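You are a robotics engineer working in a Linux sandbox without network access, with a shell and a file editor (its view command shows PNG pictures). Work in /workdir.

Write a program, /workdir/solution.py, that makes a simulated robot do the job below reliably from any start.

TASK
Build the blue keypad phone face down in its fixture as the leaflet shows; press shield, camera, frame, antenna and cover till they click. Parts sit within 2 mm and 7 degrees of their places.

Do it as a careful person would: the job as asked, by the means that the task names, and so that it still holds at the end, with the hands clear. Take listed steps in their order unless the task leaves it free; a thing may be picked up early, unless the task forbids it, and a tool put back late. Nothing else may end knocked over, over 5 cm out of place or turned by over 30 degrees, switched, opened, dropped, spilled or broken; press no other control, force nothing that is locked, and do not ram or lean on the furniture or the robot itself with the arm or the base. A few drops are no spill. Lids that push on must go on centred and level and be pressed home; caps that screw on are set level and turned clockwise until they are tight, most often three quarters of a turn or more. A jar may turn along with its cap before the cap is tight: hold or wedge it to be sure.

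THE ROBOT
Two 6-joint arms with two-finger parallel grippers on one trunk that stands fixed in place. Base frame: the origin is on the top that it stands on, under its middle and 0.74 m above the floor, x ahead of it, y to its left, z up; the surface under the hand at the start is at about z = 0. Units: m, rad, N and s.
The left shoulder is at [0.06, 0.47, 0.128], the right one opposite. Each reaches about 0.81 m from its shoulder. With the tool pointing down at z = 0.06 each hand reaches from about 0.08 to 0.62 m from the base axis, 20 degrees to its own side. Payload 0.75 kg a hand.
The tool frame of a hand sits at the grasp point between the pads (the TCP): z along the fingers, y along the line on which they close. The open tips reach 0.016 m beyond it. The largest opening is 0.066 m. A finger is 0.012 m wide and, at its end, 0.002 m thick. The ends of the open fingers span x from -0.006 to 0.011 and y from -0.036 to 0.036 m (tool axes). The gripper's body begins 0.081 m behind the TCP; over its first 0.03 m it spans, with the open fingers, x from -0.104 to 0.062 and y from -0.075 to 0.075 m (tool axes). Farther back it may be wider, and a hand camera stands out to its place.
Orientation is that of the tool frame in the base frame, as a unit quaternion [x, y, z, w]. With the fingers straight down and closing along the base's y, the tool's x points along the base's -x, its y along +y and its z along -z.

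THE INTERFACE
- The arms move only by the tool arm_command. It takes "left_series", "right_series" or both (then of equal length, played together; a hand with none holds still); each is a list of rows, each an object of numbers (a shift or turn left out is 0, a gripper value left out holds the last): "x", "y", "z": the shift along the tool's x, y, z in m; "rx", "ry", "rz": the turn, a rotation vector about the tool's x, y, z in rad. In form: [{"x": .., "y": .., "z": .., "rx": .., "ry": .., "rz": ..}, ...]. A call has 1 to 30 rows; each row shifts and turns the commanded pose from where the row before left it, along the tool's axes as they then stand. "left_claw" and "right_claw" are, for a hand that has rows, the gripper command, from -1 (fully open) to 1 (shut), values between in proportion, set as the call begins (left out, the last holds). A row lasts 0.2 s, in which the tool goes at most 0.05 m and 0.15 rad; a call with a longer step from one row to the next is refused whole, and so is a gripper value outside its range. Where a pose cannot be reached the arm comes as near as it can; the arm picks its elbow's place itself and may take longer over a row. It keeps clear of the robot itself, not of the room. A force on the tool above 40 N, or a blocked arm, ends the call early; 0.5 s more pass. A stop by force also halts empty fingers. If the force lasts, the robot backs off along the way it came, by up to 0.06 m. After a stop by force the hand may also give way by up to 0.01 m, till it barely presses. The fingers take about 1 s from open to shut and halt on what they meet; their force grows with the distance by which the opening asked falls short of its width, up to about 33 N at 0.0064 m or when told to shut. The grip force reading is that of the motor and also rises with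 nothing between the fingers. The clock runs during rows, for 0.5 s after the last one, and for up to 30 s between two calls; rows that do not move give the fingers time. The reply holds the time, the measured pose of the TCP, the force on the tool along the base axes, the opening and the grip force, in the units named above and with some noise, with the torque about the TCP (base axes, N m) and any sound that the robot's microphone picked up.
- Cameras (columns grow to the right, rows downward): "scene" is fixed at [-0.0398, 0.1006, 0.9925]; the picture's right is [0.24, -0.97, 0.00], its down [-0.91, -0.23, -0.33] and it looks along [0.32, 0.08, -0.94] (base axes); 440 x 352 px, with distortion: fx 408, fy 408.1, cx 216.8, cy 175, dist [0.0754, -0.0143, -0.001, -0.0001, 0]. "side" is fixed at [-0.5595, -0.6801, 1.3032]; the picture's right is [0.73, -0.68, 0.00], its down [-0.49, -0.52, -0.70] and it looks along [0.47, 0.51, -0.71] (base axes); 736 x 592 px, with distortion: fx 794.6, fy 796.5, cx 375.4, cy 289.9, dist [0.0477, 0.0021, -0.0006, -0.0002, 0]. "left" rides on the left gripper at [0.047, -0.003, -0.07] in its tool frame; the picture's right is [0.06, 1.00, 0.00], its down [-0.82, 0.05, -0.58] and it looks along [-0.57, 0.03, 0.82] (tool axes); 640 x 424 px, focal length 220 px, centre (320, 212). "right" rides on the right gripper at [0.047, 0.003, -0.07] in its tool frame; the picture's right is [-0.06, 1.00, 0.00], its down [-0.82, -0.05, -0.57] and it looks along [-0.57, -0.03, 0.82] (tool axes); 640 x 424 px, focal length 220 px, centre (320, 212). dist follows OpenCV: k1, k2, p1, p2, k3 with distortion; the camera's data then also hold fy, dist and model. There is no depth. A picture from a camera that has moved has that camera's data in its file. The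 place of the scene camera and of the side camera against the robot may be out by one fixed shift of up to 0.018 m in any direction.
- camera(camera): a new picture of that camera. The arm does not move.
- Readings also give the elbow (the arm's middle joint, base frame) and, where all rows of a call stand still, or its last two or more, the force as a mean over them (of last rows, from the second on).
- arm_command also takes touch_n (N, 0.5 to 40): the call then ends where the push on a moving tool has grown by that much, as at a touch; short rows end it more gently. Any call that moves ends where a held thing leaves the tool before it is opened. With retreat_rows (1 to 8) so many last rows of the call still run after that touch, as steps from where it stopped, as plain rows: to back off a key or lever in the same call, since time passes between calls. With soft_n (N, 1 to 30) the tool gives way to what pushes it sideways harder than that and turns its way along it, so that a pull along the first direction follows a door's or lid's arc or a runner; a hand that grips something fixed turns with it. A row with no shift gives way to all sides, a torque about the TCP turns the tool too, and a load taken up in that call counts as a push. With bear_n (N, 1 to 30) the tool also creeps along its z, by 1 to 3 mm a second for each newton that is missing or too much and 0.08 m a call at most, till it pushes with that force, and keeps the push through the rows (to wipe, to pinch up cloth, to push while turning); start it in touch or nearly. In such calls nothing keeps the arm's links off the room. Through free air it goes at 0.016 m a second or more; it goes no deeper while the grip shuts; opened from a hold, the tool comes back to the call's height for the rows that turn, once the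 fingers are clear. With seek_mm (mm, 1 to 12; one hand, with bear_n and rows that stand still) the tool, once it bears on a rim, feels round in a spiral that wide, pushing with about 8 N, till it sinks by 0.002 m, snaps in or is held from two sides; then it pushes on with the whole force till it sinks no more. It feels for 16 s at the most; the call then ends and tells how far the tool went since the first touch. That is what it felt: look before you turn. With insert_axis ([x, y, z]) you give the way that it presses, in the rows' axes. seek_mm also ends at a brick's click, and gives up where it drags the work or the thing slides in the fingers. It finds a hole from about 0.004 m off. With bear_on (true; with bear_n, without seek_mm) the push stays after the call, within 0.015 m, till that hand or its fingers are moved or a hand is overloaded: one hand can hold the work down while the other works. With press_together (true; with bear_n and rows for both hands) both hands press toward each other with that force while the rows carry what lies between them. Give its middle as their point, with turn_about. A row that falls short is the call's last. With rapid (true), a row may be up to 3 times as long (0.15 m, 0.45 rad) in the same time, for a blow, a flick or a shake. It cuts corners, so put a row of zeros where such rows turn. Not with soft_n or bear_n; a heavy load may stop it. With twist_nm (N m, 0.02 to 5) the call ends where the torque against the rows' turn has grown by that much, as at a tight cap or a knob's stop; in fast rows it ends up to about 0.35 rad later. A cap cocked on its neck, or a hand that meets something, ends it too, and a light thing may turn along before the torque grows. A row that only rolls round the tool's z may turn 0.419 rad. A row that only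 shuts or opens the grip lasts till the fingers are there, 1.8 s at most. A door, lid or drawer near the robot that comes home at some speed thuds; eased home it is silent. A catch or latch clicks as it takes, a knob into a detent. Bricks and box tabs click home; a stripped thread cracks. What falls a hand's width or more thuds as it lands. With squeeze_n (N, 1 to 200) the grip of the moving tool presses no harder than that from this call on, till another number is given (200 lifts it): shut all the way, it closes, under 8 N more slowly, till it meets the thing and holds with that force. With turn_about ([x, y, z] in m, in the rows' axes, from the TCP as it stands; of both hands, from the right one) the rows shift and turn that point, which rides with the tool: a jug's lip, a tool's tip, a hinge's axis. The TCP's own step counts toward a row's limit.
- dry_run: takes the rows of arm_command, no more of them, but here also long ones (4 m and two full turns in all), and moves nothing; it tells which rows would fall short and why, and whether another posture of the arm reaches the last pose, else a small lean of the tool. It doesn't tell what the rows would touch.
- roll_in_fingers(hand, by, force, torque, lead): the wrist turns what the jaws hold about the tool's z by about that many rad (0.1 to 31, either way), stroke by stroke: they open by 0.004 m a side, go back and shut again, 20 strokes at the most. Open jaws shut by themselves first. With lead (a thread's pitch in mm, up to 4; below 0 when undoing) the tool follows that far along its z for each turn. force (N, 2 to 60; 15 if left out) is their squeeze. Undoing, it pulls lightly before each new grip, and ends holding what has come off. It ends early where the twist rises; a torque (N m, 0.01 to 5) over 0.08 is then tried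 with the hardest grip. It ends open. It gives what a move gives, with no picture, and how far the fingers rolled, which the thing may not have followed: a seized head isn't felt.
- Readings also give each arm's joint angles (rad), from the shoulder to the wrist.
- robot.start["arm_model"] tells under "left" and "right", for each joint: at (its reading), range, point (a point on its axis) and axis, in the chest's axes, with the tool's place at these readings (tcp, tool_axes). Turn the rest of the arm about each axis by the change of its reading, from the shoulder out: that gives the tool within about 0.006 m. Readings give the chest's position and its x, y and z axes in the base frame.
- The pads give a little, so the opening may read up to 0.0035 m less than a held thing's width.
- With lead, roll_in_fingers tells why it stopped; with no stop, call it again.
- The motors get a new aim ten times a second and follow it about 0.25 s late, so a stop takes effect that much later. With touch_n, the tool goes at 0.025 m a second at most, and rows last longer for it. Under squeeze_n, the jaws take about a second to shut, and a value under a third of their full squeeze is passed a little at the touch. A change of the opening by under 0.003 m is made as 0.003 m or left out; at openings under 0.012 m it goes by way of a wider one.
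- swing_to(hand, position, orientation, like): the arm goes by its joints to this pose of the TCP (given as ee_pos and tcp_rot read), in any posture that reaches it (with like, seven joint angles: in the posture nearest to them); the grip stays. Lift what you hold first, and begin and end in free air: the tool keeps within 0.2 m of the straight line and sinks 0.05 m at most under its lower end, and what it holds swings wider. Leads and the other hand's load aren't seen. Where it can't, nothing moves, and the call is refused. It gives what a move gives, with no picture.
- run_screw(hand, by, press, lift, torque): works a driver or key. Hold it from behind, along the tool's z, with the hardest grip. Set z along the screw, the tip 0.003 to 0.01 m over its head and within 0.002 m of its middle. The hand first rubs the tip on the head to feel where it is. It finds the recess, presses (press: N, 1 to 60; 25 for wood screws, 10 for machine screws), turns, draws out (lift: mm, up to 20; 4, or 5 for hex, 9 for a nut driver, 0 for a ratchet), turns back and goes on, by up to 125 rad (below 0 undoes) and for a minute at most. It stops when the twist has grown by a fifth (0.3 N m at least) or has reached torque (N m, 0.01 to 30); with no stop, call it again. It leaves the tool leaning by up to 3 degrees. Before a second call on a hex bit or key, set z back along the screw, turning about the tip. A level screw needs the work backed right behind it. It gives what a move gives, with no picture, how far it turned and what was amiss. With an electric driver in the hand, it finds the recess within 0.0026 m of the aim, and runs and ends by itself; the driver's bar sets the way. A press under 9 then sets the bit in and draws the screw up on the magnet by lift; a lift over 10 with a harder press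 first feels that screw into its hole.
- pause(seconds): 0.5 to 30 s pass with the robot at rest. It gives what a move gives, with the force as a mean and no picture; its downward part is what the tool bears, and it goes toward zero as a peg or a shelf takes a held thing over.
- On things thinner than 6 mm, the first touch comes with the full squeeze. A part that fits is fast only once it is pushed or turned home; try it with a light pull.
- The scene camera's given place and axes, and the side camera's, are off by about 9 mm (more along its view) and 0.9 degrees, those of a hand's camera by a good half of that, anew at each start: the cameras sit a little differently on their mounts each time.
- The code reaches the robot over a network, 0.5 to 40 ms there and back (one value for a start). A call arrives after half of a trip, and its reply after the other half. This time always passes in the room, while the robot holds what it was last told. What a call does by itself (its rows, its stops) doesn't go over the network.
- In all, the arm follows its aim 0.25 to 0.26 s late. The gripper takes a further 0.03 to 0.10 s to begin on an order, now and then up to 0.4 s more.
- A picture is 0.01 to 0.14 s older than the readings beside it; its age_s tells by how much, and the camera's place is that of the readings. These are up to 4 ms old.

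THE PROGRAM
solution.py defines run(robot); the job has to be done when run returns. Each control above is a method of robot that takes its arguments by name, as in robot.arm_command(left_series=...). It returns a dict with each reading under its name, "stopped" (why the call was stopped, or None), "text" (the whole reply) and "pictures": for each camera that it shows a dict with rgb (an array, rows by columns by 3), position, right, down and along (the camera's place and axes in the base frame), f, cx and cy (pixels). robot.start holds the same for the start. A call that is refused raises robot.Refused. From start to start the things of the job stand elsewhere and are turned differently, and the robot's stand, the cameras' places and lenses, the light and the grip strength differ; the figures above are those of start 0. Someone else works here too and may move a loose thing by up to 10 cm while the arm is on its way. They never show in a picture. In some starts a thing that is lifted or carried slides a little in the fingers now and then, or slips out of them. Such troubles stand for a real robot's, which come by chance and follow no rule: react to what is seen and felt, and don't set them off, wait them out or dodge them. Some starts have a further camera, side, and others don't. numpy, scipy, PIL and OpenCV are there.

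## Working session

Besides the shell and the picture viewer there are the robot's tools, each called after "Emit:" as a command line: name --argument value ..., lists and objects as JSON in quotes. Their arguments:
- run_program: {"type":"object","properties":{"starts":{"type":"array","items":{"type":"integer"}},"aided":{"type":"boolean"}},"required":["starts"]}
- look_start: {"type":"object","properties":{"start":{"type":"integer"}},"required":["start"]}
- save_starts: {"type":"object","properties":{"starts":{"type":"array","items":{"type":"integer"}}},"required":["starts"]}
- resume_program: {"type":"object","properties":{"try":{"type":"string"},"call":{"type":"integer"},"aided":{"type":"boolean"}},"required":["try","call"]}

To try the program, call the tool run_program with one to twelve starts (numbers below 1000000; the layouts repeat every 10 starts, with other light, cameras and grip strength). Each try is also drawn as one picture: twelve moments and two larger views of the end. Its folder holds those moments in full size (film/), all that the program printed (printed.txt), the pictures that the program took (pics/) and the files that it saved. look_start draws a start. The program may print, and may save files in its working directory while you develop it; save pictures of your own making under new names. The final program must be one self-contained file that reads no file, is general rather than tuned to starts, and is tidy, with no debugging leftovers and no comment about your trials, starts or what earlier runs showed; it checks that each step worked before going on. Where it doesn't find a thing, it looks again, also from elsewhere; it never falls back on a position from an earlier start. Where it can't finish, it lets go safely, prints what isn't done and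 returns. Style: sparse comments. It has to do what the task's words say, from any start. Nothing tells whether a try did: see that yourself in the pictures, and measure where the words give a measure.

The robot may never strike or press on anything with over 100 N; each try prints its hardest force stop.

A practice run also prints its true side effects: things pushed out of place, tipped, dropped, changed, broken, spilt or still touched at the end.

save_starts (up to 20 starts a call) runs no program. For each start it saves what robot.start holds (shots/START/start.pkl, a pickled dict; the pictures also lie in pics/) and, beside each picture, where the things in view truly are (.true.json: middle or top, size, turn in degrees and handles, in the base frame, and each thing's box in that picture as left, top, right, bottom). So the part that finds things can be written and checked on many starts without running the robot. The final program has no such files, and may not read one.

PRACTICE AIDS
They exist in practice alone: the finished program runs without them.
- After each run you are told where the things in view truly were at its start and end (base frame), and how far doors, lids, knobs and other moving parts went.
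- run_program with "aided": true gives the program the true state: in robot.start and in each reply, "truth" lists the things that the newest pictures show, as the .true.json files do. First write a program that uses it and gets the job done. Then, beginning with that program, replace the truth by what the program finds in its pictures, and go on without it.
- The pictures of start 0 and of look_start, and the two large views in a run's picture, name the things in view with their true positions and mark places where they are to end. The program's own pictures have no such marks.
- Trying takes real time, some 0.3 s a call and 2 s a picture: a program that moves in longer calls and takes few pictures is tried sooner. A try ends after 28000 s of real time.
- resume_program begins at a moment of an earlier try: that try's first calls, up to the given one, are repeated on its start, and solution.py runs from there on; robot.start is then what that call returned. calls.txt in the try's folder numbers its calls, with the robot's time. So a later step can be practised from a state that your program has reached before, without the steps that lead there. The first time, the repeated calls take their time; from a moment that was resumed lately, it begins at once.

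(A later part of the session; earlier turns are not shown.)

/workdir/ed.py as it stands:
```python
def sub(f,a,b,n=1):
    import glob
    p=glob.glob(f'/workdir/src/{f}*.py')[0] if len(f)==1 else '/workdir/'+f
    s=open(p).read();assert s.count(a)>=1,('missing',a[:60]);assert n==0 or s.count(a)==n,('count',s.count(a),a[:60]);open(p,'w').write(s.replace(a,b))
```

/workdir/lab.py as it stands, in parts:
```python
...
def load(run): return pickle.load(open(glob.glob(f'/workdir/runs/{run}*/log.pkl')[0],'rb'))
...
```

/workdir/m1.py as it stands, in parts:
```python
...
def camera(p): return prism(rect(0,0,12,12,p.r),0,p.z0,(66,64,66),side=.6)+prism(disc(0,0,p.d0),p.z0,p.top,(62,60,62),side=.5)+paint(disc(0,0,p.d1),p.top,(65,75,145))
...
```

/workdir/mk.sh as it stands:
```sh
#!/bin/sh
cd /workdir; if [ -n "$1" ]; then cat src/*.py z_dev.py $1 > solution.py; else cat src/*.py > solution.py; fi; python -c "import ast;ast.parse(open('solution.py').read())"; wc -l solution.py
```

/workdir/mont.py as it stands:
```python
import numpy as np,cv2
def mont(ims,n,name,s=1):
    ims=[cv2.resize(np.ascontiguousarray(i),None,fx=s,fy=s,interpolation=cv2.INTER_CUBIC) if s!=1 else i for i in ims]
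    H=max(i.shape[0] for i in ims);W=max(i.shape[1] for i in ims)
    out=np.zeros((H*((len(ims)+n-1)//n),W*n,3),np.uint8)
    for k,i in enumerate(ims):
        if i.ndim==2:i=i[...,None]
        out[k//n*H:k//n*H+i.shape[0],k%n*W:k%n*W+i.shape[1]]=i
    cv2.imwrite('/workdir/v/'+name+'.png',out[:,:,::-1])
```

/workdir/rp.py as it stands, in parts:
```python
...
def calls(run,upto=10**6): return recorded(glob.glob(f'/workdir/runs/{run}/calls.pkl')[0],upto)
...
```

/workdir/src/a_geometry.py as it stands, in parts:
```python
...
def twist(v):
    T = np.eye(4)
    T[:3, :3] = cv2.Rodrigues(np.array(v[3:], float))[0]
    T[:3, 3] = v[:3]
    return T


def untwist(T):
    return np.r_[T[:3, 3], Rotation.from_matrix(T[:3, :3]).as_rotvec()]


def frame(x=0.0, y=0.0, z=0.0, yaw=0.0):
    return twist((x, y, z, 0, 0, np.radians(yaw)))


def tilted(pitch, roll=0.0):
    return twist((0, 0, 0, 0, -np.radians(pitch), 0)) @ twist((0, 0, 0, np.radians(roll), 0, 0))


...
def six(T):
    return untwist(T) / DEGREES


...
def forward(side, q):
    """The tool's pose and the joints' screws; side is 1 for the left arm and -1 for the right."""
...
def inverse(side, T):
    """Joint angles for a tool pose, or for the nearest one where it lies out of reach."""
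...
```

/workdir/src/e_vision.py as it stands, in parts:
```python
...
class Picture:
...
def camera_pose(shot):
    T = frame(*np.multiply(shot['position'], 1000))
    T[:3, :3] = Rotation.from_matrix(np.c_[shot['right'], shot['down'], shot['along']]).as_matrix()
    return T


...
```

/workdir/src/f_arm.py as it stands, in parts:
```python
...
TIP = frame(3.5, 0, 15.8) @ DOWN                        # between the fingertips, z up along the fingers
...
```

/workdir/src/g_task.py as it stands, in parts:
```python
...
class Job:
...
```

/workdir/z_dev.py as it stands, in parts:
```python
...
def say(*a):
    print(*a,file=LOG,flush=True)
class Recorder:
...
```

```bash
cd /workdir && cat src/f_arm.py src/g_task.py
```

```text
# ---------------------------------------------------------------- arms

TIP = frame(3.5, 0, 15.8) @ DOWN                        # between the fingertips, z up along the fingers
PLAY = np.array([4, 11, 8, 4, 2, 5]) / 1000             # how far friction holds each joint back, rad
WIND_UP = np.array([3, 0, 0, 4, 0, 6]) / 1000           # takes up the play of joints that rest in a descent
STIFFNESS = np.array([43, 265, 227, 10.4, 37, 10.4]) * 1000
LOWEST, HIGHEST = np.array([-3, -1.2, 0.62, -3, 0.2, -2.95]), np.array([3, 1.2, 3.05, 3, 2.15, 2.95])


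class Trouble(Exception):
    pass


def raised(T, height):
    return frame(z=height) @ T


def between(A, B, step, turn):
    v = untwist(inv(A) @ B)
    n = int(np.ceil(max(norm(v[:3]) / step, norm(v[3:]) / turn, 1e-6)))
    return [A @ twist(v * k / n) for k in range(1, n + 1)]


class Arm(Limb):
    """Moves the fingertips to true poses, allowing for the readings' errors and the joints' sag and play."""

    def __init__(self, robot, world, name):
        super().__init__(world, name, robot.start)
        self.robot, self.held = robot, None
        self.sag, self.trend = np.array([0, -9, 0, 8, -1, 0]) / 1000, np.zeros(6)
        self.rebase()

    def rebase(self):
        self.command, self.aim = self.reading, inverse(self.side, self.reading)

    def tips(self):
        self.assume(self.reading)
        return self.tool.pose() @ TIP

    def joints_for(self, tips):
        T = inv(self.base.pose()) @ tips @ inv(self.wrist.state @ self.tool.state @ TIP)
        return inverse(self.side, T) - self.linkage.state

    def reaches(self, tips):
        return all(((LOWEST < q) & (q < HIGHEST)).all() for q in (self.joints_for(tips), self.joints_for(raised(tips, 25))))

    def rows_through(self, path, load=0.0):
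        rows = []
        for q in path:
            self.trend = np.where(np.abs(q - self.aim) > 3e-4, np.sign(q - self.aim), self.trend)
            self.aim = q
            for T in between(self.command, forward(self.side, q + self.sag + PLAY * self.trend + load)[0], 49, 0.148):
                v = untwist(inv(self.command) @ T)
                rows.append(dict(zip(('x', 'y', 'z', 'rx', 'ry', 'rz'), map(float, np.r_[v[:3] / 1000, v[3:]]))))
                self.command = T
        return rows

    def line(self, q, goal, step):
        start, end = forward(self.side, q)[0], forward(self.side, self.joints_for(goal))[0]
        return [inverse(self.side, T) for T in between(start, end, step, 0.11)]

    def send(self, rows, **options):
        """Plays the rows; tells whether all of them ran."""
        self.heard = ''
        for first in range(0, len(rows), 30):
            reply = self.robot.arm_command(**{self.name + '_series': rows[first:first + 30]}, **options)
            self.note(reply)
            self.force = np.array(reply.get(self.name + '_mean force', reply[self.name + '_force']))
            self.heard += reply['text']
            if reply['stopped'] or 'out of reach' in reply['text']:
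                self.rebase()
                return False
        return True

    def go(self, *goals, step=35, rest=1):
        path = [self.aim]
        for goal in goals:
            path += self.line(path[-1], goal, step)
        return self.send(self.rows_through(path[1:]) + [{}] * rest)

    def learn(self, gain):
        self.sag += gain * np.clip(self.aim - inverse(self.side, self.reading), -0.015, 0.015)

    def travel(self, goal, height=55):
        """Up, across and down."""
        here = self.tips()
        level = max(height, min(here[2, 3], goal[2, 3]))
        if norm(goal[:2, 3] - here[:2, 3]) < 15:
            level = min(here[2, 3], goal[2, 3])
        route = [raised(T, level - T[2, 3]) for T in (here, goal) if T[2, 3] < level - 1]
        if not self.go(*route, goal):
            raise Trouble(f'the {self.name} arm was stopped on its way')
        self.learn(0.5)

    def settle(self, goal, lift, tolerance, tries=6):
        """Comes down on the goal from above, again and again, till the tips are within the tolerance."""
        for _ in range(tries):
            above = self.joints_for(raised(goal, lift))
            way = [above - WIND_UP, above] + self.line(above, goal, max(lift / 3, 2.5))
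            if not self.send(self.rows_through(way) + [{}]):
                return False
            miss = six(inv(goal) @ self.tips())
            if norm(miss[:2]) < tolerance and abs(miss[2]) < tolerance + 0.5 and norm(miss[3:]) < 0.35 + tolerance / 2:
                return True
            self.learn(0.8)
        return False

    def grip(self, opening):
        self.send([{}], squeeze_n=14, **{self.name + '_claw': float(np.clip(1 - opening / 33, -1, 1))})

    def picture(self):
        picture = Picture(self.robot.camera(camera=self.name)['pictures'][self.name], self)
        self.reading = picture.reading
        self.assume(self.reading)
        return picture


# ---------------------------------------------------------------- the job

PARK = {'left': frame(330, 340, 150, -45), 'right': frame(260, -330, 140, 60)}
GOOD = 0.48


def viewpoint(point, yaw, distance, pitch=0.0, roll=0.0):
    """The fingertips' pose from which the hand camera has the point in plain view."""
    in_view = frame(47 - 0.2 * distance, 0, 0.98 * distance - 70)
    return frame(*point, yaw) @ tilted(pitch, roll) @ DOWN @ inv(in_view) @ TIP


class Part(Body):
    def __init__(self, world, kind, board):
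        super().__init__(world, board, frame(*kind.stored), (0.3, 0.3, 0.1, 0.1, 0.1, 0.5), Shape(kind.model))
        self.kind, self.width, self.placed = kind, 2 * self.shape.half[1], False

    def loosen_by(self, x, y, z, tilt, turn):
        self.loosen((x, y, z, tilt, tilt, turn if self.kind.turns else 0))


class Job:
    def __init__(self, robot):
        self.world = world = World()
        self.left, self.right = Arm(robot, world, 'left'), Arm(robot, world, 'right')
        lying = (50, 50, 1.5, 0.15, 0.15, 30)
        self.fixture = Body(world, None, frame(z=7.5), lying, Shape(fixture_model(), MAT))
        self.boards = {'large': Body(world, None, frame(z=6), lying),
                       'small': Body(world, None, frame(z=6), lying, Shape(stands_model('small')))}
        self.parts = {kind.name: Part(world, kind, self.boards[kind.board]) for kind in KIT}
        self.found, self.covered = set(), set()

    # ------------------------------------------------------------ looking

    def in_view(self, picture):
        bodies = [self.fixture, self.boards['small'], *self.parts.values()]
        return [body for body in bodies if body.shape and body not in self.covered and self.located(body)
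                and picture.shows(body) and norm(picture.seen_pose(body)[:3, 3]) < 130 + 4 * body.shape.radius + 110]

    def located(self, body):
        return body in self.found or body.parent is not None and self.located(body.parent)

    def update(self, picture, reaches=(5, 3.5, 2.5)):
        picture.arm.assume(picture.reading)
        bodies = self.in_view(picture)
        for part in self.parts.values():
            part.match, part.seen = 0.0, 0
        if bodies:
            fit(picture, bodies, reaches)

    def look(self, arm, reaches=(5, 3.5, 2.5)):
        picture = arm.picture()
        self.update(picture, reaches)
        return picture

    def discover(self, picture, body, middle):
        """Searches the table round a point for the fixture or a stocked board."""
        if body is self.fixture:
            shape, group = Shape(fixture_model(), PLATE), [body]
        else:
            name = next(name for name, board in self.boards.items() if board is body)
            shape = Shape(stocked_model(name))
            group = [part for part in self.parts.values() if part.parent is body] + [body] * bool(body.shape)
        level, arm = body.state[2, 3], picture.arm
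        arm.assume(picture.reading)
        errors = (0,) if arm.camera.doubt(None)[2] < 4 else (-14, 0, 14)
        options = sorted((c for error in errors for c in candidates(picture, frame(*middle, level + error), shape, 190, 180, 2)),
                         key=lambda c: -c[0])
        before, results = self.world.snapshot(), []
        for _, pose in options[:3]:
            body.put(None, raised(pose, level - pose[2, 3]), body.sigma)
            self.world.measure(body.against(arm.camera)[:3], (0, 0, pose[2, 3] - level), (2, 2, 7))
            self.world.measure(body.against(arm.camera)[5:], [0], [0.04])
            fit(picture, group, (10, 7, 5, 3.5, 2.5))
            seen = sum(member.seen for member in group)
            results.append((sum(member.match * member.seen for member in group) / (seen + 25), self.world.snapshot()))
            self.world.restore(before)
        score, best = max(results, key=lambda result: result[0], default=(0, None))
        if score > GOOD:
            self.world.restore(best)
            self.found.add(body)
        return score > GOOD

    def survey(self, arm, body, spots, yaw):
        for spot in spots:
            arm.travel(viewpoint((*spot, 0), yaw, 290), 150)
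            if self.discover(arm.picture(), body, spot):
                return
        raise Trouble('the fixture or a parts board was not found')

    def calibrate(self, arm, target, yaw, others=()):
        """Views from several sides tell the errors of the arm's readings and of its camera's place."""
        pictures, doubts = [], self.world.P.copy()
        views = [(0, 210, 0, 0, 66), (45, 170, 12, 0, 66), (25, 140, -20, 18, 45), (-45, 150, -15, -5, 25), (-25, 135, 18, -18, 66)]
        for turn, distance, pitch, roll, opening in views:
            pose = viewpoint(target, yaw + turn, distance, pitch, roll)
            if arm.reaches(pose):
                arm.grip(opening)
                arm.travel(pose)
                picture = arm.picture()
                self.update(picture, (20, 13, 8, 5, 3.5, 2.5) if len(pictures) < 3 else (10, 7, 4, 2.5))
                pictures.append(picture)
        self.world.P = doubts
        for picture in pictures:
            self.update(picture)
        for picture in pictures:
            fit(picture, [arm.tool], (10, 6, 4, 2.5), finger_edges)

    def begin(self):
        left, right, small = self.left, self.right, self.boards['small']
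        self.found |= {left.tool, right.tool}
        right.travel(PARK['right'], 200)
        self.survey(left, self.fixture, [(310, 170), (310, 60), (310, 290), (430, 170), (220, 170)], -90)
        self.calibrate(left, self.fixture.pose()[:3, 3], -90)
        self.survey(left, self.boards['large'], [(350, 390), (350, 290), (350, 490)], -90)
        left.travel(PARK['left'])
        self.survey(right, small, [(280, -70), (280, -170), (200, 0), (380, -70)], 90)
        self.calibrate(right, small.pose()[:3, 3] - (20, 20, 0), 75)
        right.travel(PARK['right'])

    # ------------------------------------------------------------ handling

    def grasp_for(self, arm, part, pitch=0):
        x, height = part.kind.grip
        level = frame(*part.pose()[:3, 3], heading(part.pose()))
        flip = 180 * (arm is self.right)
        return level @ frame(x, 0, height + 5 * np.sin(np.radians(pitch)), flip) @ tilted(pitch)

    def pick(self, arm, part, pitch=0):
        arm.grip(min(part.width + 10, 66))
        arm.travel(raised(self.grasp_for(arm, part, pitch), 28))
        part.loosen_by(0.7, 0.7, 0.05, 0.1, 1)
        self.look(arm, (12, 8, 5, 3.5, 2.5))
        clear = part.shape.top - part.kind.grip[1] + 3
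        arm.settle(raised(self.grasp_for(arm, part, pitch), clear + 3), 5, 1.2)
        self.look(arm)
        if part.match < GOOD:
            raise Trouble(f'the {part.kind.name} is not where it was')
        arm.settle(self.grasp_for(arm, part, pitch), clear, 0.6)
        arm.grip(0)
        arm.assume(arm.reading)
        part.loosen_by(0.3, 2, 0.25, 1.5, 5)
        part.attach(arm.tool)
        off = six(inv(part.state) @ TIP)
        H = part.against(arm.tool)
        self.world.measure(H[1:2], [off[1]], [0.25])
        if part.kind.turns:
            self.world.measure(H[5:], [np.radians((heading(inv(part.state) @ TIP) + 90) % 180 - 90)], [0.01])
        arm.held = part
        arm.go(raised(arm.tips(), 22), step=8)
        self.look(arm)

    def seat_of(self, part):
        holder = self.parts.get(part.kind.holder, self.fixture)
        return holder, holder.pose() @ frame(*part.kind.seat)

    def tips_for(self, arm, pose):
        return pose @ inv(arm.held.state) @ TIP

    def let_go(self, arm, holder):
        part = arm.held
        arm.assume(arm.reading)
        part.attach(holder)
        part.loosen_by(0.6, 0.6, 0.6, 2, 2)
        arm.grip(part.width + 3)
        arm.held = None
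        arm.go(raised(arm.tips(), 28), step=6)

    def place(self, part):
        arm = self.left
        seat = lambda height: self.tips_for(arm, raised(self.seat_of(part)[1], height))
        arm.travel(seat(14))
        part.loosen_by(0.7, 0.1, 0.3, 1, 0.3)
        self.look(arm)
        arm.settle(seat(9), 4, 1.0)
        self.look(arm)
        arm.settle(seat(part.kind.guides + 1), 6, 0.4)
        self.look(arm)
        arm.go(seat(-1.5), step=1.5)
        self.look(arm)
        self.let_go(arm, self.seat_of(part)[0])
        self.look(arm)


def run(robot):
    job = Job(robot)
    job.begin()
```

```bash
cd /workdir && cat z_dev.py x1.py rp.py ed.py
```

```text
# ======== dev only
import pickle, os, time
np.set_printoptions(precision=2, suppress=True, linewidth=200)
TN={'front shell':'front shell','display':'display module','key sheet':'key sheet','microphone':'microphone','earpiece':'earpiece','main board':'green main board','shield':'shield can','camera':'camera module','inner frame':'inner frame','torch':'torch lamp','motor':'vibration motor','ringer':'ringer speaker','battery':'white battery','antenna':'antenna block','back cover':'back cover'}
LOG=open('dev.txt','w') if not os.environ.get('NOLOG') else None
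def say(*a):
    print(*a,file=LOG,flush=True)
class Recorder:
    def __init__(s,robot,replay=()):
        s.robot=robot;s.Refused=robot.Refused;s.f=open('calls.pkl','wb');s.n=0;s.t=0;s.replay=iter(replay);s.truth={}
        first=next(s.replay,None);s.start=first if first else robot.start;pickle.dump(s.start,s.f)
    def __getattr__(s,name):
        def call(**k):
            old=next(s.replay,None)
            if old: assert old[0]==name,(s.n,old[0],name);r=old[2]
            else: r=getattr(s.robot,name)(**k)
            s.n+=1;s.t=r.get('time',s.t);s.last=r
            small=dict(r)
            if 'pictures' in r: small['pictures']={c:dict(p,rgb=cv2.imencode('.png',p['rgb'])[1]) for c,p in r['pictures'].items()}
            pickle.dump((name,k,small),s.f);s.f.flush()
            for t in r.get('truth') or []: s.truth[t['name']]=t
            extra=[l for l in r['text'].splitlines() if not l.startswith(('left_','right_','time','chest','picture','left joints','right joints'))] if name!='camera' else []
            if r.get('stopped') or extra: say('  !',s.n,r.get('stopped'),extra)
            return r
        return call
def recorded(path,upto):
    with open(path,'rb') as f:
        yield pickle.load(f)
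        for i in range(upto):
            try: n,k,r=pickle.load(f)
            except EOFError: return
            if 'pictures' in r: r['pictures']={c:dict(p,rgb=cv2.imdecode(p['rgb'],1)) for c,p in r['pictures'].items()}
            yield n,k,r
def sketch(pic,bodies,s=2):
    im=cv2.resize(np.uint8(255*(pic.rgb/255)**.7),None,fx=s,fy=s,interpolation=cv2.INTER_CUBIC)
    big=Picture.__new__(Picture);big.__dict__=dict(pic.__dict__);big.f=pic.f*s;big.centre=(pic.centre+.5)*s-.5;big.size=pic.size*s
    hid=pic.fingers(s)
    if bodies:
        col,own,c,_=render(big,bodies,1)
        e=(np.abs(col[1:,1:]-col[:-1,1:]).sum(2)+np.abs(col[1:,1:]-col[1:,:-1]).sum(2))>12
        v,u=np.nonzero(e);v=v+c[1];u=u+c[0];k=(hid[v,u]==0)&((u+v)%3==0);im[v[k],u[k]]=(255,0,255)
    v,u=np.nonzero(hid-cv2.erode(hid,np.ones((3,3),np.uint8)));k=(u+v)%5==0;im[v[k],u[k]]=(0,255,255)
    return im
def wrap(cls,name,after=None,before=None):
    old=getattr(cls,name)
    def new(self,*a,**k):
        if before: before(self,*a,**k)
        r=old(self,*a,**k)
        if after: after(self,r,*a,**k)
        return r
    setattr(cls,name,new)
def label(job,b): return b.kind.name[:6] if hasattr(b,'kind') else 'fixt' if b is job.fixture else 'stands'
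def after_update(job,r,pic,*a):
    R=job.left.robot;bs=job.in_view(pic);os.makedirs('ov',exist_ok=True)
    cv2.imwrite('ov/%04d.jpg'%R.n,sketch(pic,bs)[:,:,::-1],[cv2.IMWRITE_JPEG_QUALITY,88])
    say('  look',R.n,pic.arm.name[0],' '.join('%s %.2f/%d'%(label(job,b),b.match,b.seen) for b in bs if b.seen>5))
    p=getattr(job,'now',None)
    if p is not None:
        t=R.truth.get(TN[p.kind.name]);P=p.pose()
        say('      tips->part',six(inv(pic.arm.tips())@P),'seat->part',six(inv(job.seat_of(p)[1])@P),'open %.1f'%pic.opening,'F',pic.arm.force,
            *(('true',np.r_[t['centre'][:2],t['foot_top_z'][0]]*1000-P[:3,3],t['yaw'],t['tilt']) if t else ()))
def after_settle(arm,r,goal,*a,**k): say('  settle',arm.robot.n,r,arm.robot.n-arm.n0,six(inv(goal)@arm.tips()),'sag',arm.sag*1000)
def after_go(arm,r,*goals,**k): say('  go',arm.robot.n,'t=%.0f'%arm.robot.t,r,goals[-1][:3,3],six(inv(goals[-1])@arm.tips()))
def after_cal(job,r,arm,*a,**k): say('calibrated',arm.name,arm.linkage.state*1000,six(inv(arm.mount)@arm.camera.state),six(arm.wrist.state),six(arm.base.state),'doubt',arm.camera.doubt(arm.tool),'fingers',arm.tool.match)
def after_disc(job,r,pic,body,*a): say('discover',job.left.robot.n,r,six(body.pose()));after_update(job,r,pic)
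def step(name):
    def f(job,*a,**k):
        p=[x for x in a if isinstance(x,Part)]
        if p: job.now=p[0]
        say(name.upper(),job.left.robot.n,'t=%.0f'%job.left.robot.t,[x.kind.name if isinstance(x,Part) else x.name if isinstance(x,Arm) else x for x in a if not isinstance(x,(np.ndarray,Picture)) and (isinstance(x,(Part,Arm)) or not isinstance(x,Body))])
    return f
wrap(Job,'update',after_update);wrap(Job,'calibrate',after_cal);wrap(Job,'discover',after_disc)
wrap(Arm,'settle',after_settle,lambda a,*x,**k:setattr(a,'n0',a.robot.n));wrap(Arm,'go',after_go)
wrap(Arm,'grip',lambda a,r,o,*x,**k:say('  grip',a.robot.n,o,'->%.1f'%a.opening,a.robot.last[a.name+'_gripper_force']))
for _n in('pick','place','stage','press','seek','refind','nudge','install'):
    if hasattr(Job,_n): wrap(Job,_n,before=step(_n))
def run(robot):
    job=Job(Recorder(robot));job.begin()
    p=job.parts['front shell'];job.pick(job.left,p);job.place(p)
    p=job.parts['display'];job.pick(job.left,p);job.place(p)
"offline replay: from rp import *; job=replay(run)"
import glob,os,sys
os.makedirs('/tmp/rp',exist_ok=True);os.chdir('/tmp/rp');sys.path.insert(0,'/workdir')
exec(''.join(open(f).read() for f in sorted(glob.glob('/workdir/src/*.py')))+open('/workdir/z_dev.py').read())
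from mont import mont
class End(BaseException): pass
class Dead:
    Refused=KeyError
    def __getattr__(s,n):
        def f(**k): raise End()
        return f
def calls(run,upto=10**6): return recorded(glob.glob(f'/workdir/runs/{run}/calls.pkl')[0],upto)
def replay(run,script,upto=10**6):
    job=Job(Recorder(Dead(),calls(run,upto)))
    try: script(job)
    except End: pass
    return job
def sub(f,a,b,n=1):
    import glob
    p=glob.glob(f'/workdir/src/{f}*.py')[0] if len(f)==1 else '/workdir/'+f
    s=open(p).read();assert s.count(a)>=1,('missing',a[:60]);assert n==0 or s.count(a)==n,('count',s.count(a),a[:60]);open(p,'w').write(s.replace(a,b))
```

```bash
cd /workdir && ls runs | tail -5; sed -n '/^PICK/,$p' runs/011_start2/dev.txt | cut -c1-210
```

```text
009_start16
009_start2
010_start0
011_start0
011_start2
PICK 39 t=65 ['left', 'front shell']
  grip 40 66.0 ->65.5 0.1
  go 41 t=68 True [222.18 446.47  42.93] [ 0.35  1.48  0.78  0.21 -0.38  0.01]
  look 42 l fixt 0.59/250 stands 0.58/85 front  0.58/955 main b 0.67/493 inner  0.92/220
      tips->part [ -0.99   0.85 -30.12  -0.59   0.14   0.01] seat->part [-273.82  -78.47    4.9    -0.23   -0.06    0.81] open 65.5 F [ 0.  -0.3  1.8] true [ 9.01 -4.2  -0.04] -89.0 0
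  settle 43 True 1 [ 0.82  0.75 -0.07  0.12 -0.07  0.27] sag [ 3.68 -0.78 -4.94  0.55  2.57  6.21]
  look 44 l fixt 0.60/278 stands 0.86/19 front  0.57/1073 main b 0.63/506 inner  0.96/73
      tips->part [  0.65   0.95 -14.59  -0.21   0.1   -0.26] seat->part [-273.61  -78.49    4.94   -0.18   -0.03    0.82] open 65.5 F [0.4 1.3 2.4] true [ 8.95 -3.92 -0.03] -89.0 0
  settle 50 False 6 [-0.23 -1.3   5.01  0.19 -0.05 -0.08] sag [  6.36  37.38  16.31  -9.57 -54.41  13.13]
  grip 51 0 ->55.4 11.5
  go 52 t=83 True [220.61 448.1   41.36] [ 0.33  3.26  5.13  0.57 -0.05 -0.3 ]
  look 53 l fixt 0.58/251 stands 0.67/94 front  0.53/1110 main b 0.69/452 inner  0.92/239
      tips->part [ 1.38 -0.02 -5.95 -0.28 -0.15  0.42] seat->part [-273.18  -78.5    32.16    0.32   -0.17    0.99] open 55.4 F [ 0.9  0.7 -1.8] true [ 8.84 -4.45 -0.23] -89.0 1
PLACE 53 t=83 ['front shell']
  go 54 t=86 True [304.97 176.97  27.56] [-1.67  1.23 -6.14  0.38  0.86  0.05]
  look 55 l fixt 0.65/318 stands 0.60/162 front  0.48/1150 ringer 0.88/32 batter 0.92/60 antenn 0.85/59
      tips->part [ 1.7   0.03 -5.9   0.04 -0.12  0.46] seat->part [-3.44 -0.66  8.32  0.85  0.72  0.22] open 55.4 F [ 0.4 -0.1  2.2] true [ 4.49 -6.16 -1.02] -90.0 1
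  settle 58 True 3 [-0.7   0.22 -0.41  0.17  0.07  0.18] sag [ -1.6   20.9   11.43   7.25 -42.1   -3.68]
  look 59 l fixt 0.63/304 stands 0.63/163 front  0.49/1141 ringer 0.93/32 batter 0.92/61 antenn 0.82/58
      tips->part [ 1.76  0.02 -5.91 -0.04 -0.63  0.46] seat->part [-1.92 -1.52  8.55  0.01 -0.35  0.27] open 55.4 F [-0.1 -0.4  1.3] true [ 5.3  -6.66 -1.27] -90.0 1
  settle 65 False 6 [ 0.31 -0.93 -0.62 -0.18 -0.2  -0.3 ] sag [ -2.71  22.23   3.98   4.91 -34.02  -3.67]
  look 66 l fixt 0.66/351 stands 0.65/161 front  0.52/1136 ringer 0.93/31 batter 0.89/62 antenn 0.82/59
      tips->part [ 1.7   0.02 -5.89 -0.06 -0.76  0.46] seat->part [-0.87 -2.73  5.33 -0.17 -0.13 -0.25] open 55.4 F [0.1 0.9 2.1] true [ 4.47 -6.61 -0.07] -90.0 0
  go 67 t=104 True [305.23 177.4   12.15] [ 0.79  1.16  3.08  0.14 -0.31 -0.06]
  look 68 l fixt 0.66/373 stands 0.64/163 front  0.52/1145 ringer 0.93/32 batter 0.89/59 antenn 0.74/55
      tips->part [ 1.76 -0.01 -5.79 -0.11 -1.01  0.41] seat->part [-0.19 -0.54  1.72 -0.01 -0.53 -0.1 ] open 55.4 F [0.4 0.7 6.1] true [ 4.28 -6.01 -1.46] -90.0 2
  grip 69 59.0 ->59.3 0.0
  go 70 t=107 True [305.28 177.72  40.61] [1.15 1.76 0.93 0.2  0.06 0.07]
  look 71 l fixt 0.74/386 stands 0.65/165 front  0.61/965 ringer 0.89/33 batter 0.92/54 antenn 0.84/58
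      tips->part [  1.41  -0.76 -32.92  -0.5   -1.04   0.34] seat->part [-0.94 -0.44  0.68 -0.49 -0.19  0.06] open 59.3 F [ 0.4  0.3 -2.5] true [ 5.17 -6.78 -0.41] -90.0 0
PICK 71 t=107 ['left', 'display']
  grip 72 46.0 ->48.0 0.0
  go 73 t=111 True [157.37 -64.36  42.76] [ -1.79  -0.28 -11.12   0.62   1.76  -0.32]
  look 74 l stands 0.52/76 displa 0.57/245 key sh 0.93/236 earpie 0.87/57 shield 0.72/35 camera 0.91/33 ringer 0.83/119
      tips->part [  2.91   2.67 -19.7   -0.32  -1.68   0.19] seat->part [ 208.23 -151.45    1.41    0.51    0.19   16.11] open 44.9 F [-1.9  6.1  0.6] true [ 1.54 -2.93 -0.51] -74.0 0
  settle 79 True 5 [ 0.03  0.44 -0.29 -0.09  0.1   0.07] sag [ -1.17   0.03  10.71  13.85 -33.26  -2.99]
  look 80 l stands 0.44/89 displa 0.55/284 key sh 0.92/243 earpie 0.88/67 shield 0.71/37 camera 0.86/34 ringer 0.75/67
      tips->part [ 1.13  0.92 -9.71  0.14 -0.2  -0.17] seat->part [ 208.26 -151.49    1.44    0.51    0.19   16.1 ] open 44.9 F [0.1 0.1 1. ] true [ 1.58 -2.87 -0.51] -74.0 0
  settle 82 True 2 [-0.08  0.26  0.06  0.04 -0.06  0.25] sag [ -0.21   3.24   7.33  16.47 -29.94  -2.62]
  grip 83 0 ->35.5 11.7
  go 84 t=126 True [156.57 -63.36  35.04] [ 0.87 -0.87 -1.59 -0.18  0.28  0.06]
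  look 85 l stands 0.34/104 displa 0.59/276 key sh 0.93/227 earpie 0.85/61 shield 0.74/14 camera 0.87/34 ringer 0.84/102
      tips->part [ 1.91 -0.    0.8  -0.19  0.14  0.07] seat->part [ 209.53 -154.24   22.26   -0.19    0.98   16.68] open 35.5 F [ 1.6 -3.4 -1.7] true [ 1.16 -2.68 -1.32] -73.0 1
PLACE 85 t=126 ['display']
  go 86 t=129 True [305.33 148.59  23.25] [ 0.67 -1.12  5.95  0.22 -0.7   0.42]
  look 87 l fixt 0.73/236 stands 0.65/96 front  0.52/563 displa 0.69/270 ringer 0.91/37 batter 0.89/60 antenn 0.84/60
      tips->part [ 1.95  0.02  0.95 -0.13 -0.28  0.15] seat->part [-1.05 -2.68 20.63  0.57 -1.18  0.53] open 35.5 F [ 1.4 -1.3  2.3] true [ 4.13 -5.59 -0.53] -89.0 1
  settle 89 True 2 [ 0.31  0.22  0.39 -0.01 -0.05  0.01] sag [  0.08  16.05   9.07   9.77 -37.32  -7.73]
  look 90 l fixt 0.73/242 stands 0.68/100 front  0.57/642 displa 0.70/275 ringer 0.90/37 batter 0.90/63 antenn 0.83/70
      tips->part [ 1.89  0.02  0.99 -0.04 -0.06  0.2 ] seat->part [-1.05 -1.5   9.13 -0.16  0.23  0.09] open 35.5 F [ 0.2 -1.1  1.4] true [ 4.01 -6.4   0.06] -90.0 1
  settle 96 True 6 [ 0.01 -0.15  0.05  0.11 -0.12  0.18] sag [  1.08  19.85   7.8    5.47 -40.91  -2.58]
  look 97 l fixt 0.71/256 stands 0.65/107 front  0.59/688 displa 0.68/270 ringer 0.89/41 batter 0.90/62 antenn 0.83/73
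      tips->part [ 1.87  0.02  0.99 -0.16  0.17  0.19] seat->part [-1.2  -1.72  2.94 -0.18  0.16  0.14] open 35.5 F [-0.8  0.8  4.6] true [ 4.27 -6.45  0.23] -90.0 0
  go 98 t=145 True [305.41 148.13   7.33] [ 1.42  1.58  2.89  0.25 -0.34  0.07]
  look 99 l fixt 0.73/256 stands 0.71/104 front  0.56/704 displa 0.70/276 ringer 0.89/38 batter 0.89/63 antenn 0.80/66
      tips->part [ 1.86  0.02  1.01 -0.33  0.36  0.15] seat->part [ 0.06 -0.32  1.02 -0.04  0.02  0.06] open 35.5 F [ 1.5 -0.4 10. ] true [ 3.84 -6.16  0.14] -90.0 0
  grip 100 39.0 ->39.4 0.0
  go 101 t=148 True [307.55 146.76  38.02] [ 1.14  2.06 -0.63  0.1  -0.21  0.22]
  look 102 l fixt 0.74/249 stands 0.68/98 front  0.63/617 displa 0.72/241 ringer 0.90/35 batter 0.91/58 antenn 0.85/66
      tips->part [ -0.45  -2.08 -26.89  -1.33   2.32  -0.18] seat->part [-0.23 -0.03  0.33 -0.57  1.42  0.07] open 39.4 F [ 0.5 -0.5 -2.7] true [ 4.47 -6.44 -0.18] -90.0 0
```

```bash
cd /workdir && cat > t18.py <<'E'
from rp import *
C=list(calls('011_start2'))
st=C[0]
def rd(r,n='left'):
    T=frame(*np.multiply(r[n+'_ee_pos'],1000));T[:3,:3]=Rotation.from_quat(r[n+'_tcp_rot']).as_matrix();return T
mount=inv(rd(st))@camera_pose(st['pictures']['left'])
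print(six(mount), st['left_ee_pos'], st['left_tcp_rot'])
last=None
for i,(n,k,r) in enumerate(C[1:],1):
    if n=='arm_command': last=rd(r)
    elif n=='camera' and k['camera']=='left' and last is not None:
        P=camera_pose(r['pictures']['left'])@inv(mount)
        print(i,six(inv(last)@P),r['pictures']['left'].get('age_s'))
E
python t18.py
```

```text
[ 47.43  -1.48 -70.06 -28.1  -26.45  83.71] [0.3579, 0.3903, 0.3073] [0.0, 1.0, 0.003, -0.008]
3 [ 1.13 -1.84  0.06  0.03  0.12 -0.1 ] 0.033
6 [ 0.97 -1.81  0.41  0.12  0.03 -0.09] 0.026
9 [ 0.79 -0.77 -0.   -0.07  0.07 -0.05] 0.032
12 [ 0.99 -1.41  0.52 -0.03  0.09 -0.05] 0.026
15 [ 0.49 -2.5   0.42  0.1   0.12 -0.03] 0.042
18 [ 0.86 -2.07  0.21  0.02  0.09 -0.02] 0.028
20 [ 0.94 -1.71  0.21  0.03  0.08  0.03] 0.034
42 [ 1.58 -1.81  0.35 -0.    0.06 -0.06] 0.046
44 [ 1.33 -1.77  0.07  0.07  0.08  0.01] 0.03
53 [ 1.12 -1.53 -0.03 -0.01  0.11 -0.05] 0.02
55 [ 0.85 -2.1   0.24 -0.02  0.11 -0.01] 0.049
59 [ 1.03 -1.69 -0.02  0.07  0.12 -0.06] 0.046
66 [ 0.87 -2.02  0.05  0.01  0.17 -0.04] 0.021
68 [ 0.96 -1.52  0.04  0.06  0.05 -0.02] 0.029
71 [ 1.14 -1.62  0.22  0.11  0.12 -0.02] 0.022
74 [ 1.21 -1.54  0.26  0.01  0.02 -0.09] 0.021
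80 [ 1.15 -1.38 -0.11 -0.03  0.06 -0.07] 0.038
85 [ 1.4  -1.44 -0.01  0.05  0.1  -0.04] 0.039
87 [ 1.23 -1.72 -0.06  0.04  0.04 -0.03] 0.031
90 [ 0.95 -1.78  0.17  0.06  0.09 -0.04] 0.041
97 [ 1.12 -1.73  0.11  0.07  0.06  0.02] 0.032
99 [ 1.12 -1.99  0.39  0.06  0.14 -0.02] 0.05
102 [ 0.87 -1.98  0.02  0.01  0.01  0.03] 0.042
```

```bash
cd /workdir && cat > t18.py <<'E'
from rp import *
def rd(r,n='left'):
    T=frame(*np.multiply(r[n+'_ee_pos'],1000));T[:3,:3]=Rotation.from_quat(r[n+'_tcp_rot']).as_matrix();return T
for run in('011_start2','011_start0','010_start0'):
  C=list(calls(run));st=C[0]
  for arm,side in(('left',1),('right',-1)):
    print(run,arm,'start',six(inv(rd(st,arm))@camera_pose(st['pictures'][arm])))
    last=None;A=[];B=[];D=[]
    for i,(n,k,r) in enumerate(C[1:],1):
        if n=='arm_command':
            last=rd(r,arm);q=np.array(r[arm+'_joint angles'])[[0,1,3,4,5,6]];fk=forward(side,q)[0]
        elif n=='camera' and k['camera']==arm and last is not None:
            P=camera_pose(r['pictures'][arm])
            A.append(six(inv(last)@P));B.append(six(inv(fk)@P));D.append(six(inv(fk)@last))
    for nm,X in(('reply->cam',A),('fk->cam',B),('fk->reply',D)): print('  ',nm,np.mean(X,0),np.std(X,0))
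print({k:v for k,v in r.items() if k not in('pictures','truth')})
print({k:v for k,v in C[-2][2].items() if k not in('pictures','truth')})
E
python t18.py
```

```text
011_start2 left start [ 47.43  -1.48 -70.06 -28.1  -26.45  83.71]
   reply->cam [ 48.37  -3.19 -69.98 -28.02 -26.39  83.68] [0.24 0.3  0.17 0.05 0.05 0.04]
   fk->cam [ 48.68  -3.54 -69.93 -28.08 -26.42  83.64] [0.22 0.45 0.33 0.06 0.04 0.05]
   fk->reply [ 0.25 -0.29  0.   -0.01 -0.06 -0.04] [0.29 0.26 0.32 0.06 0.04 0.07]
011_start2 right start [ 46.61   2.05 -69.   -26.99 -28.53  90.31]
   reply->cam [ 47.48   2.1  -69.28 -26.9  -28.62  90.21] [0.55 0.22 0.2  0.08 0.06 0.04]
   fk->cam [ 47.8    2.18 -69.06 -26.92 -28.6   90.28] [0.52 0.33 0.34 0.03 0.07 0.04]
   fk->reply [ 0.33  0.09  0.23 -0.05  0.01  0.05] [0.2  0.37 0.34 0.03 0.05 0.06]
011_start0 left start [ 46.6   -2.25 -69.99 -28.11 -26.56  83.58]
   reply->cam [ 47.92  -2.08 -69.91 -28.12 -26.48  83.67] [0.22 0.24 0.22 0.04 0.06 0.05]
   fk->cam [ 48.21  -2.37 -69.76 -28.16 -26.51  83.65] [0.23 0.36 0.31 0.04 0.04 0.06]
   fk->reply [ 0.23 -0.27  0.12 -0.01 -0.04 -0.02] [0.23 0.3  0.27 0.06 0.05 0.05]
011_start0 right start [ 46.87   2.18 -69.09 -26.73 -28.6   90.19]
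   reply->cam [ 47.74   2.49 -68.99 -26.82 -28.53  90.23] [0.22 0.48 0.26 0.04 0.03 0.04]
   fk->cam [ 48.01   2.61 -68.94 -26.84 -28.6   90.27] [0.31 0.55 0.34 0.02 0.06 0.03]
   fk->reply [ 0.22  0.06  0.01  0.02 -0.05  0.05] [0.16 0.34 0.26 0.04 0.03 0.05]
010_start0 left start [ 46.6   -2.25 -69.99 -28.11 -26.56  83.58]
   reply->cam [ 48.    -2.09 -70.   -28.11 -26.46  83.69] [0.06 0.09 0.2  0.06 0.04 0.02]
   fk->cam [ 48.33  -2.43 -69.85 -28.2  -26.5   83.63] [0.15 0.28 0.22 0.04 0.03 0.03]
   fk->reply [ 0.22 -0.28  0.08 -0.02 -0.09 -0.05] [0.11 0.27 0.12 0.05 0.07 0.05]
010_start0 right start [ 46.87   2.18 -69.09 -26.73 -28.6   90.19]
   reply->cam nan nan
   fk->cam nan nan
   fk->reply nan nan
{'stopped': None, 'text': 'taken', 'taken': ''}
{'stopped': None, 'text': "time: 24.1\nleft_ee_pos: [0.219, 0.1802, 0.2138]\nleft_tcp_rot: [0.707, 0.707, 0.002, 0.003]\nleft_force: [2.6, -3.2, 1.8]\nleft_ft_torque: [0.02, 0.08, -0.05]\nleft_gripper_width: 0.0661\nleft_gripper_force: 0.2\nleft_joint angles: [1.073, -0.096, 0.0, 1.73, -0.007, 1.506, -0.497]\nleft_elbow: [0.0748, 0.4431, 0.4319]\nright_ee_pos: [0.2598, -0.3271, 0.1532]\nright_tcp_rot: [-0.5, 0.866, 0.012, 0.002]\nright_force: [-0.2, 0.2, 0.5]\nright_ft_torque: [-0.02, 0.05, 0.01]\nright_gripper_width: 0.0661\nright_gripper_force: 0.1\nright_joint angles: [0.602, -0.346, 0.0, 2.178, 0.024, 1.306, -0.454]\nright_elbow: [0.0219, -0.496, 0.43]\nleft joints allow a turn about the tool's z of: [2.443, -3.491]\nchest position: [0.0, -0.0, 0.1282]\nchest axes: [[1.0, 0.0, 0.0], [0.0, 1.0, 0.0], [0.0, 0.0, 1.0]]", 'time': 24.1, 'left_ee_pos': [0.219, 0.1802, 0.2138], 'left_tcp_rot': [0.707, 0.707, 0.002, 0.003], 'left_force': [2.6, -3.2, 1.8], 'left_ft_torque': [0.02, 0.08, -0.05], 'left_gripper_width': 0.0661, 'left_gripper_force':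 0.2, 'left_joint angles': [1.073, -0.096, 0.0, 1.73, -0.007, 1.506, -0.497], 'left_elbow': [0.0748, 0.4431, 0.4319], 'right_ee_pos': [0.2598, -0.3271, 0.1532], 'right_tcp_rot': [-0.5, 0.866, 0.012, 0.002], 'right_force': [-0.2, 0.2, 0.5], 'right_ft_torque': [-0.02, 0.05, 0.01], 'right_gripper_width': 0.0661, 'right_gripper_force': 0.1, 'right_joint angles': [0.602, -0.346, 0.0, 2.178, 0.024, 1.306, -0.454], 'right_elbow': [0.0219, -0.496, 0.43], "left joints allow a turn about the tool's z of": [2.443, -3.491], 'chest position': [0.0, -0.0, 0.1282], 'chest axes': [[1.0, 0.0, 0.0], [0.0, 1.0, 0.0], [0.0, 0.0, 1.0]]}
numpy/_core/fromnumeric.py:3860: RuntimeWarning: Mean of empty slice.
  return _methods._mean(a, axis=axis, dtype=dtype,
numpy/_core/_methods.py:144: RuntimeWarning: invalid value encountered in scalar divide
  ret = ret.dtype.type(ret / rcount)
numpy/_core/_methods.py:222: RuntimeWarning: Degrees of freedom <= 0 for slice
  ret = _var(a, axis=axis, dtype=dtype, out=out, ddof=ddof,
numpy/_core/_methods.py:180: RuntimeWarning: invalid value encountered in divide
  arrmean = um.true_divide(arrmean, div, out=arrmean,
numpy/_core/_methods.py:214: RuntimeWarning: invalid value encountered in scalar divide
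  ret = ret.dtype.type(ret / rcount)
```

```bash
cd /workdir && python - <<'E'
from ed import sub
sub('f',"""        picture = Picture(self.robot.camera(camera=self.name)['pictures'][self.name], self)
""","""        shot = self.robot.camera(camera=self.name)['pictures'][self.name]
        self.shots += 1
        self.mount = self.mount @ twist(untwist(inv(self.reading @ self.mount) @ camera_pose(shot)) / self.shots)
        picture = Picture(shot, self)
""")
sub('f',"self.robot, self.held = robot, None","self.robot, self.held, self.shots = robot, None, 0")
E
cat > t19.py <<'E'
from rp import *
C=list(calls('011_start2',56))
for i,(n,k,r) in enumerate(C[1:],1):
    if i>=40 and n=='arm_command': print(i,r['time'],len(k['left_series']),np.array(r['left_ee_pos'])*1000,r['left_force'],r['left_ft_torque'],r['left_joint angles'],r['left_gripper_width'])
print(C[0]['arm_model']['left'])
E
python t19.py; python -c "
import sys;sys.path.insert(0,'/workdir')
from mont import mont
import inspect;print(inspect.getsource(mont))"
```

```text
40 65.8 1 [337.5 329.7 162.4] [0.1, 0.4, -0.3] [-0.03, 0.02, -0.04] [0.454, -0.159, 0.0, 1.97, 0.023, 1.29, -0.44] 0.0655
41 68.1 9 [229.5 435.9  59.3] [0.0, -0.3, 1.8] [0.03, 0.09, 0.07] [0.176, -0.497, 0.0, 2.637, 0.021, 0.948, -1.461] 0.0655
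43 70.0 5 [229.7 437.9  43.6] [0.4, 1.3, 2.4] [-0.01, 0.1, -0.07] [0.168, -0.449, 0.0, 2.667, 0.021, 0.874, -1.466] 0.0655
45 71.9 6 [229.4 437.8  32.7] [0.0, 0.4, 1.6] [0.08, 0.01, -0.03] [0.166, -0.412, 0.0, 2.69, 0.026, 0.817, -1.475] 0.0655
46 73.6 6 [228.5 438.5  32.5] [-0.1, 0.3, 1.5] [-0.02, 0.04, 0.0] [0.166, -0.412, 0.0, 2.688, 0.021, 0.822, -1.468] 0.0655
47 75.3 6 [229.8 438.4  32.8] [0.1, 0.4, 1.6] [0.04, 0.02, -0.05] [0.162, -0.415, 0.0, 2.691, 0.026, 0.815, -1.478] 0.0655
48 77.1 6 [228.  439.1  33.6] [1.5, 0.6, 1.1] [-0.04, 0.03, -0.04] [0.164, -0.417, 0.0, 2.688, 0.019, 0.829, -1.471] 0.0655
49 78.8 6 [228.3 438.7  33.4] [0.2, 0.2, 1.8] [0.04, 0.06, 0.01] [0.169, -0.414, 0.0, 2.688, 0.016, 0.827, -1.466] 0.0655
50 80.5 6 [227.6 438.9  35.9] [-0.1, 0.5, 1.7] [0.06, 0.0, -0.02] [0.166, -0.431, 0.0, 2.69, 0.019, 0.834, -1.471] 0.0655
51 81.8 1 [227.5 438.9  35.2] [1.3, -0.1, 3.5] [0.02, 0.14, 0.02] [0.166, -0.428, 0.0, 2.69, 0.019, 0.834, -1.471] 0.0554
52 83.3 5 [230.6 438.4  62.3] [0.9, 0.7, -1.8] [-0.02, 0.06, -0.02] [0.166, -0.506, 0.0, 2.63, 0.019, 0.96, -1.477] 0.0554
54 86.5 12 [306.2 163.7  39.3] [0.4, -0.1, 2.2] [0.04, 0.01, -0.09] [0.895, 0.257, 0.0, 1.895, -0.003, 0.949, -0.75] 0.0554
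56 88.2 5 [305.1 162.   35.8] [1.6, -0.7, 2.5] [0.05, 0.01, -0.05] [0.895, 0.267, 0.0, 1.892, 0.007, 0.946, -0.759] 0.0554
{'at': [0.26215, -0.12706, 0.0, 1.44932, -0.00122, 1.83748, 0.26023], 'range': [[-3.05433, 3.05433], [-1.81514, 1.22173], [0.0, 0.0], [0.03491, 3.10669], [-3.05433, 3.05433], [-1.8326, 2.19911], [-3.05433, 3.05433]], 'point': [[0.06, 0.47, -0.048], [0.06, 0.47, 0.0], [0.06, 0.47, 0.0], [0.0803, 0.4645, 0.3052], [0.2676, 0.4143, 0.3544], [0.3612, 0.3892, 0.379], [0.3594, 0.3898, 0.2742]], 'axis': [[0.0, 0.0, -1.0], [0.2591, 0.9659, 0.0], [0.0, 0.0, 0.0], [0.2591, 0.9659, 0.0], [-0.9362, 0.2511, -0.246], [0.2588, 0.9659, 0.0012], [0.0172, -0.0059, 0.9998]], 'slides': [False, False, False, False, False, False, False], 'tcp': [0.3578, 0.3904, 0.1792], 'tool_axes': [[-0.9999, 0.0006, 0.0164], [0.0007, 1.0, 0.0059], [-0.0164, 0.0059, -0.9998]]}
def mont(ims,n,name,s=1):
    ims=[cv2.resize(np.ascontiguousarray(i),None,fx=s,fy=s,interpolation=cv2.INTER_CUBIC) if s!=1 else i for i in ims]
    H=max(i.shape[0] for i in ims);W=max(i.shape[1] for i in ims)
    out=np.zeros((H*((len(ims)+n-1)//n),W*n,3),np.uint8)
    for k,i in enumerate(ims):
        if i.ndim==2:i=i[...,None]
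        out[k//n*H:k//n*H+i.shape[0],k%n*W:k%n*W+i.shape[1]]=i
    cv2.imwrite('/workdir/v/'+name+'.png',out[:,:,::-1])
```

```bash
cd /workdir && cat > x2.py <<'E'
def run(robot):
    job=Job(Recorder(robot));a=job.left
    for pitch in (0,20,-20):
        for x,y in ((200,470),(210,470),(220,470),(230,470),(200,440),(210,440),(220,440),(200,400)):
            T=frame(x,y,15,-90)@tilted(pitch)@inv(TIP)
            v=untwist(inv(a.reading)@T)
            r=robot.dry_run(left_series=[dict(zip(('x','y','z','rx','ry','rz'),map(float,np.r_[v[:3]/1000,v[3:]])))])
            say(pitch,x,y,inverse(1,T),r['text'].replace('\n',' | ')[:330])
E
./mk.sh x2.py; python - <<'E'
import json,glob
for s in range(10):
    t=json.load(open(glob.glob(f'/workdir/shots/{s}/pics/*scene.true.json')[0]))
    t=t if isinstance(t,list) else t.get('things',t)
    d={x['name']:x for x in t}
    print(s,[(n[:6],[round(v*1000) for v in d[n]['centre'][:2]],d[n]['yaw']) for n in('front shell','back cover','display module','antenna block','torch lamp') if n in d])
E
```

```text
1086 solution.py
0 [('front ', [216, 339], -75.0), ('back c', [462, 396], -78.0), ('displa', [109, 8], -88.0), ('antenn', [308, 15], -94.0), ('torch ', [236, -90], -91.0)]
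1 [('front ', [211, 334], -67.0), ('back c', [446, 425], -70.0), ('displa', [226, -75], -57.0), ('antenn', [393, 33], -63.0), ('torch ', [385, -94], -60.0)]
2 [('front ', [231, 444], -89.0), ('back c', [483, 439], -92.0), ('displa', [159, -67], -74.0), ('antenn', [349, -12], -80.0), ('torch ', [305, -131], -77.0)]
3 [('front ', [220, 403], -103.0), ('back c', [463, 338], -106.0), ('displa', [231, 47], -113.0), ('antenn', [413, -31], -119.0), ('torch ', [304, -96], -116.0)]
4 [('front ', [231, 371], -83.0), ('back c', [482, 395], -86.0), ('displa', [227, -57], -82.0), ('antenn', [423, -29], -88.0), ('torch ', [363, -141], -85.0)]
5 [('front ', [222, 368], -97.0), ('back c', [471, 329], -100.0), ('displa', [246, 24], -90.0), ('antenn', [444, 22], -96.0), ('torch ', [368, -80], -93.0)]
6 [('front ', [219, 400], -98.0), ('back c', [467, 355], -101.0), ('displa', [169, 27], -108.0), ('antenn', [357, -36], -114.0), ('torch ', [253, -109], -111.0)]
7 [('front ', [220, 421], -89.0), ('back c', [472, 418], -92.0), ('displa', [179, -46], -90.0), ('antenn', [377, -47], -96.0), ('torch ', [302, -149], -93.0)]
8 [('front ', [225, 344], -81.0), ('back c', [475, 375], -84.0), ('displa', [207, -31], -98.0), ('antenn', [404, -60], -104.0), ('torch ', [314, -150], -101.0)]
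9 [('front ', [229, 430], -96.0), ('back c', [479, 393], -99.0), ('displa', [224, -45], -69.0), ('antenn', [409, 26], -75.0), ('torch ', [376, -96], -72.0)]
```

Emit:
run_program --starts '[2]' --aided true

```text
start 2: the program ran to its end; ended at 0 s after 24 calls; force stops 0; side effects: none; picture: runs/012_start2/film.png
truly, at the start (base frame, m): front shell middle [0.231, 0.444, 0.018], turned -89.0 degrees; green main board middle [0.315, 0.442, 0.015], turned -93.0 degrees; display module middle [0.159, -0.067, 0.015], turned -74.0 degrees; key sheet middle [0.18, -0.156, 0.016], turned -80.0 degrees; earpiece middle [0.222, -0.038, 0.015], turned -77.0 degrees; microphone middle [0.232, -0.081, 0.015], turned -77.0 degrees; ringer speaker middle [0.281, -0.028, 0.016], turned -77.0 degrees; vibration motor middle [0.294, -0.083, 0.016], turned -77.0 degrees; torch lamp middle [0.305, -0.131, 0.016], turned -77.0 degrees; white battery middle [0.369, -0.098, 0.016], turned -74.0 degrees; shield can middle [0.243, -0.129, 0.015], turned -73.0 degrees; camera module middle [0.254, -0.176, 0.018], turned -77.0 degrees; inner frame middle [0.399, 0.441, 0.011], turned -90.0 degrees; antenna block middle [0.349, -0.012, 0.016], turned -80.0 degrees; back cover middle [0.483, 0.439, 0.011], turned -92.0 degrees; parts board middle [0.27, -0.094, 0.007], turned -77.0 degrees
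truly, at the end (base frame, m): front shell middle [0.231, 0.444, 0.018], turned -89.0 degrees; green main board middle [0.315, 0.442, 0.015], turned -93.0 degrees; display module middle [0.159, -0.067, 0.015], turned -74.0 degrees; key sheet middle [0.18, -0.156, 0.016], turned -80.0 degrees; earpiece middle [0.222, -0.038, 0.015], turned -77.0 degrees; microphone middle [0.232, -0.081, 0.015], turned -77.0 degrees; ringer speaker middle [0.281, -0.028, 0.016], turned -77.0 degrees; vibration motor middle [0.294, -0.083, 0.016], turned -77.0 degrees; torch lamp middle [0.305, -0.131, 0.016], turned -77.0 degrees; white battery middle [0.369, -0.098, 0.016], turned -74.0 degrees; shield can middle [0.243, -0.129, 0.015], turned -73.0 degrees; camera module middle [0.254, -0.176, 0.018], turned -77.0 degrees; inner frame middle [0.399, 0.441, 0.011], turned -90.0 degrees; antenna block middle [0.349, -0.012, 0.016], turned -80.0 degrees; back cover middle [0.483, 0.439, 0.011], turned -92.0 degrees; parts board middle [0.27, -0.094, 0.007], turned -77.0 degrees
```

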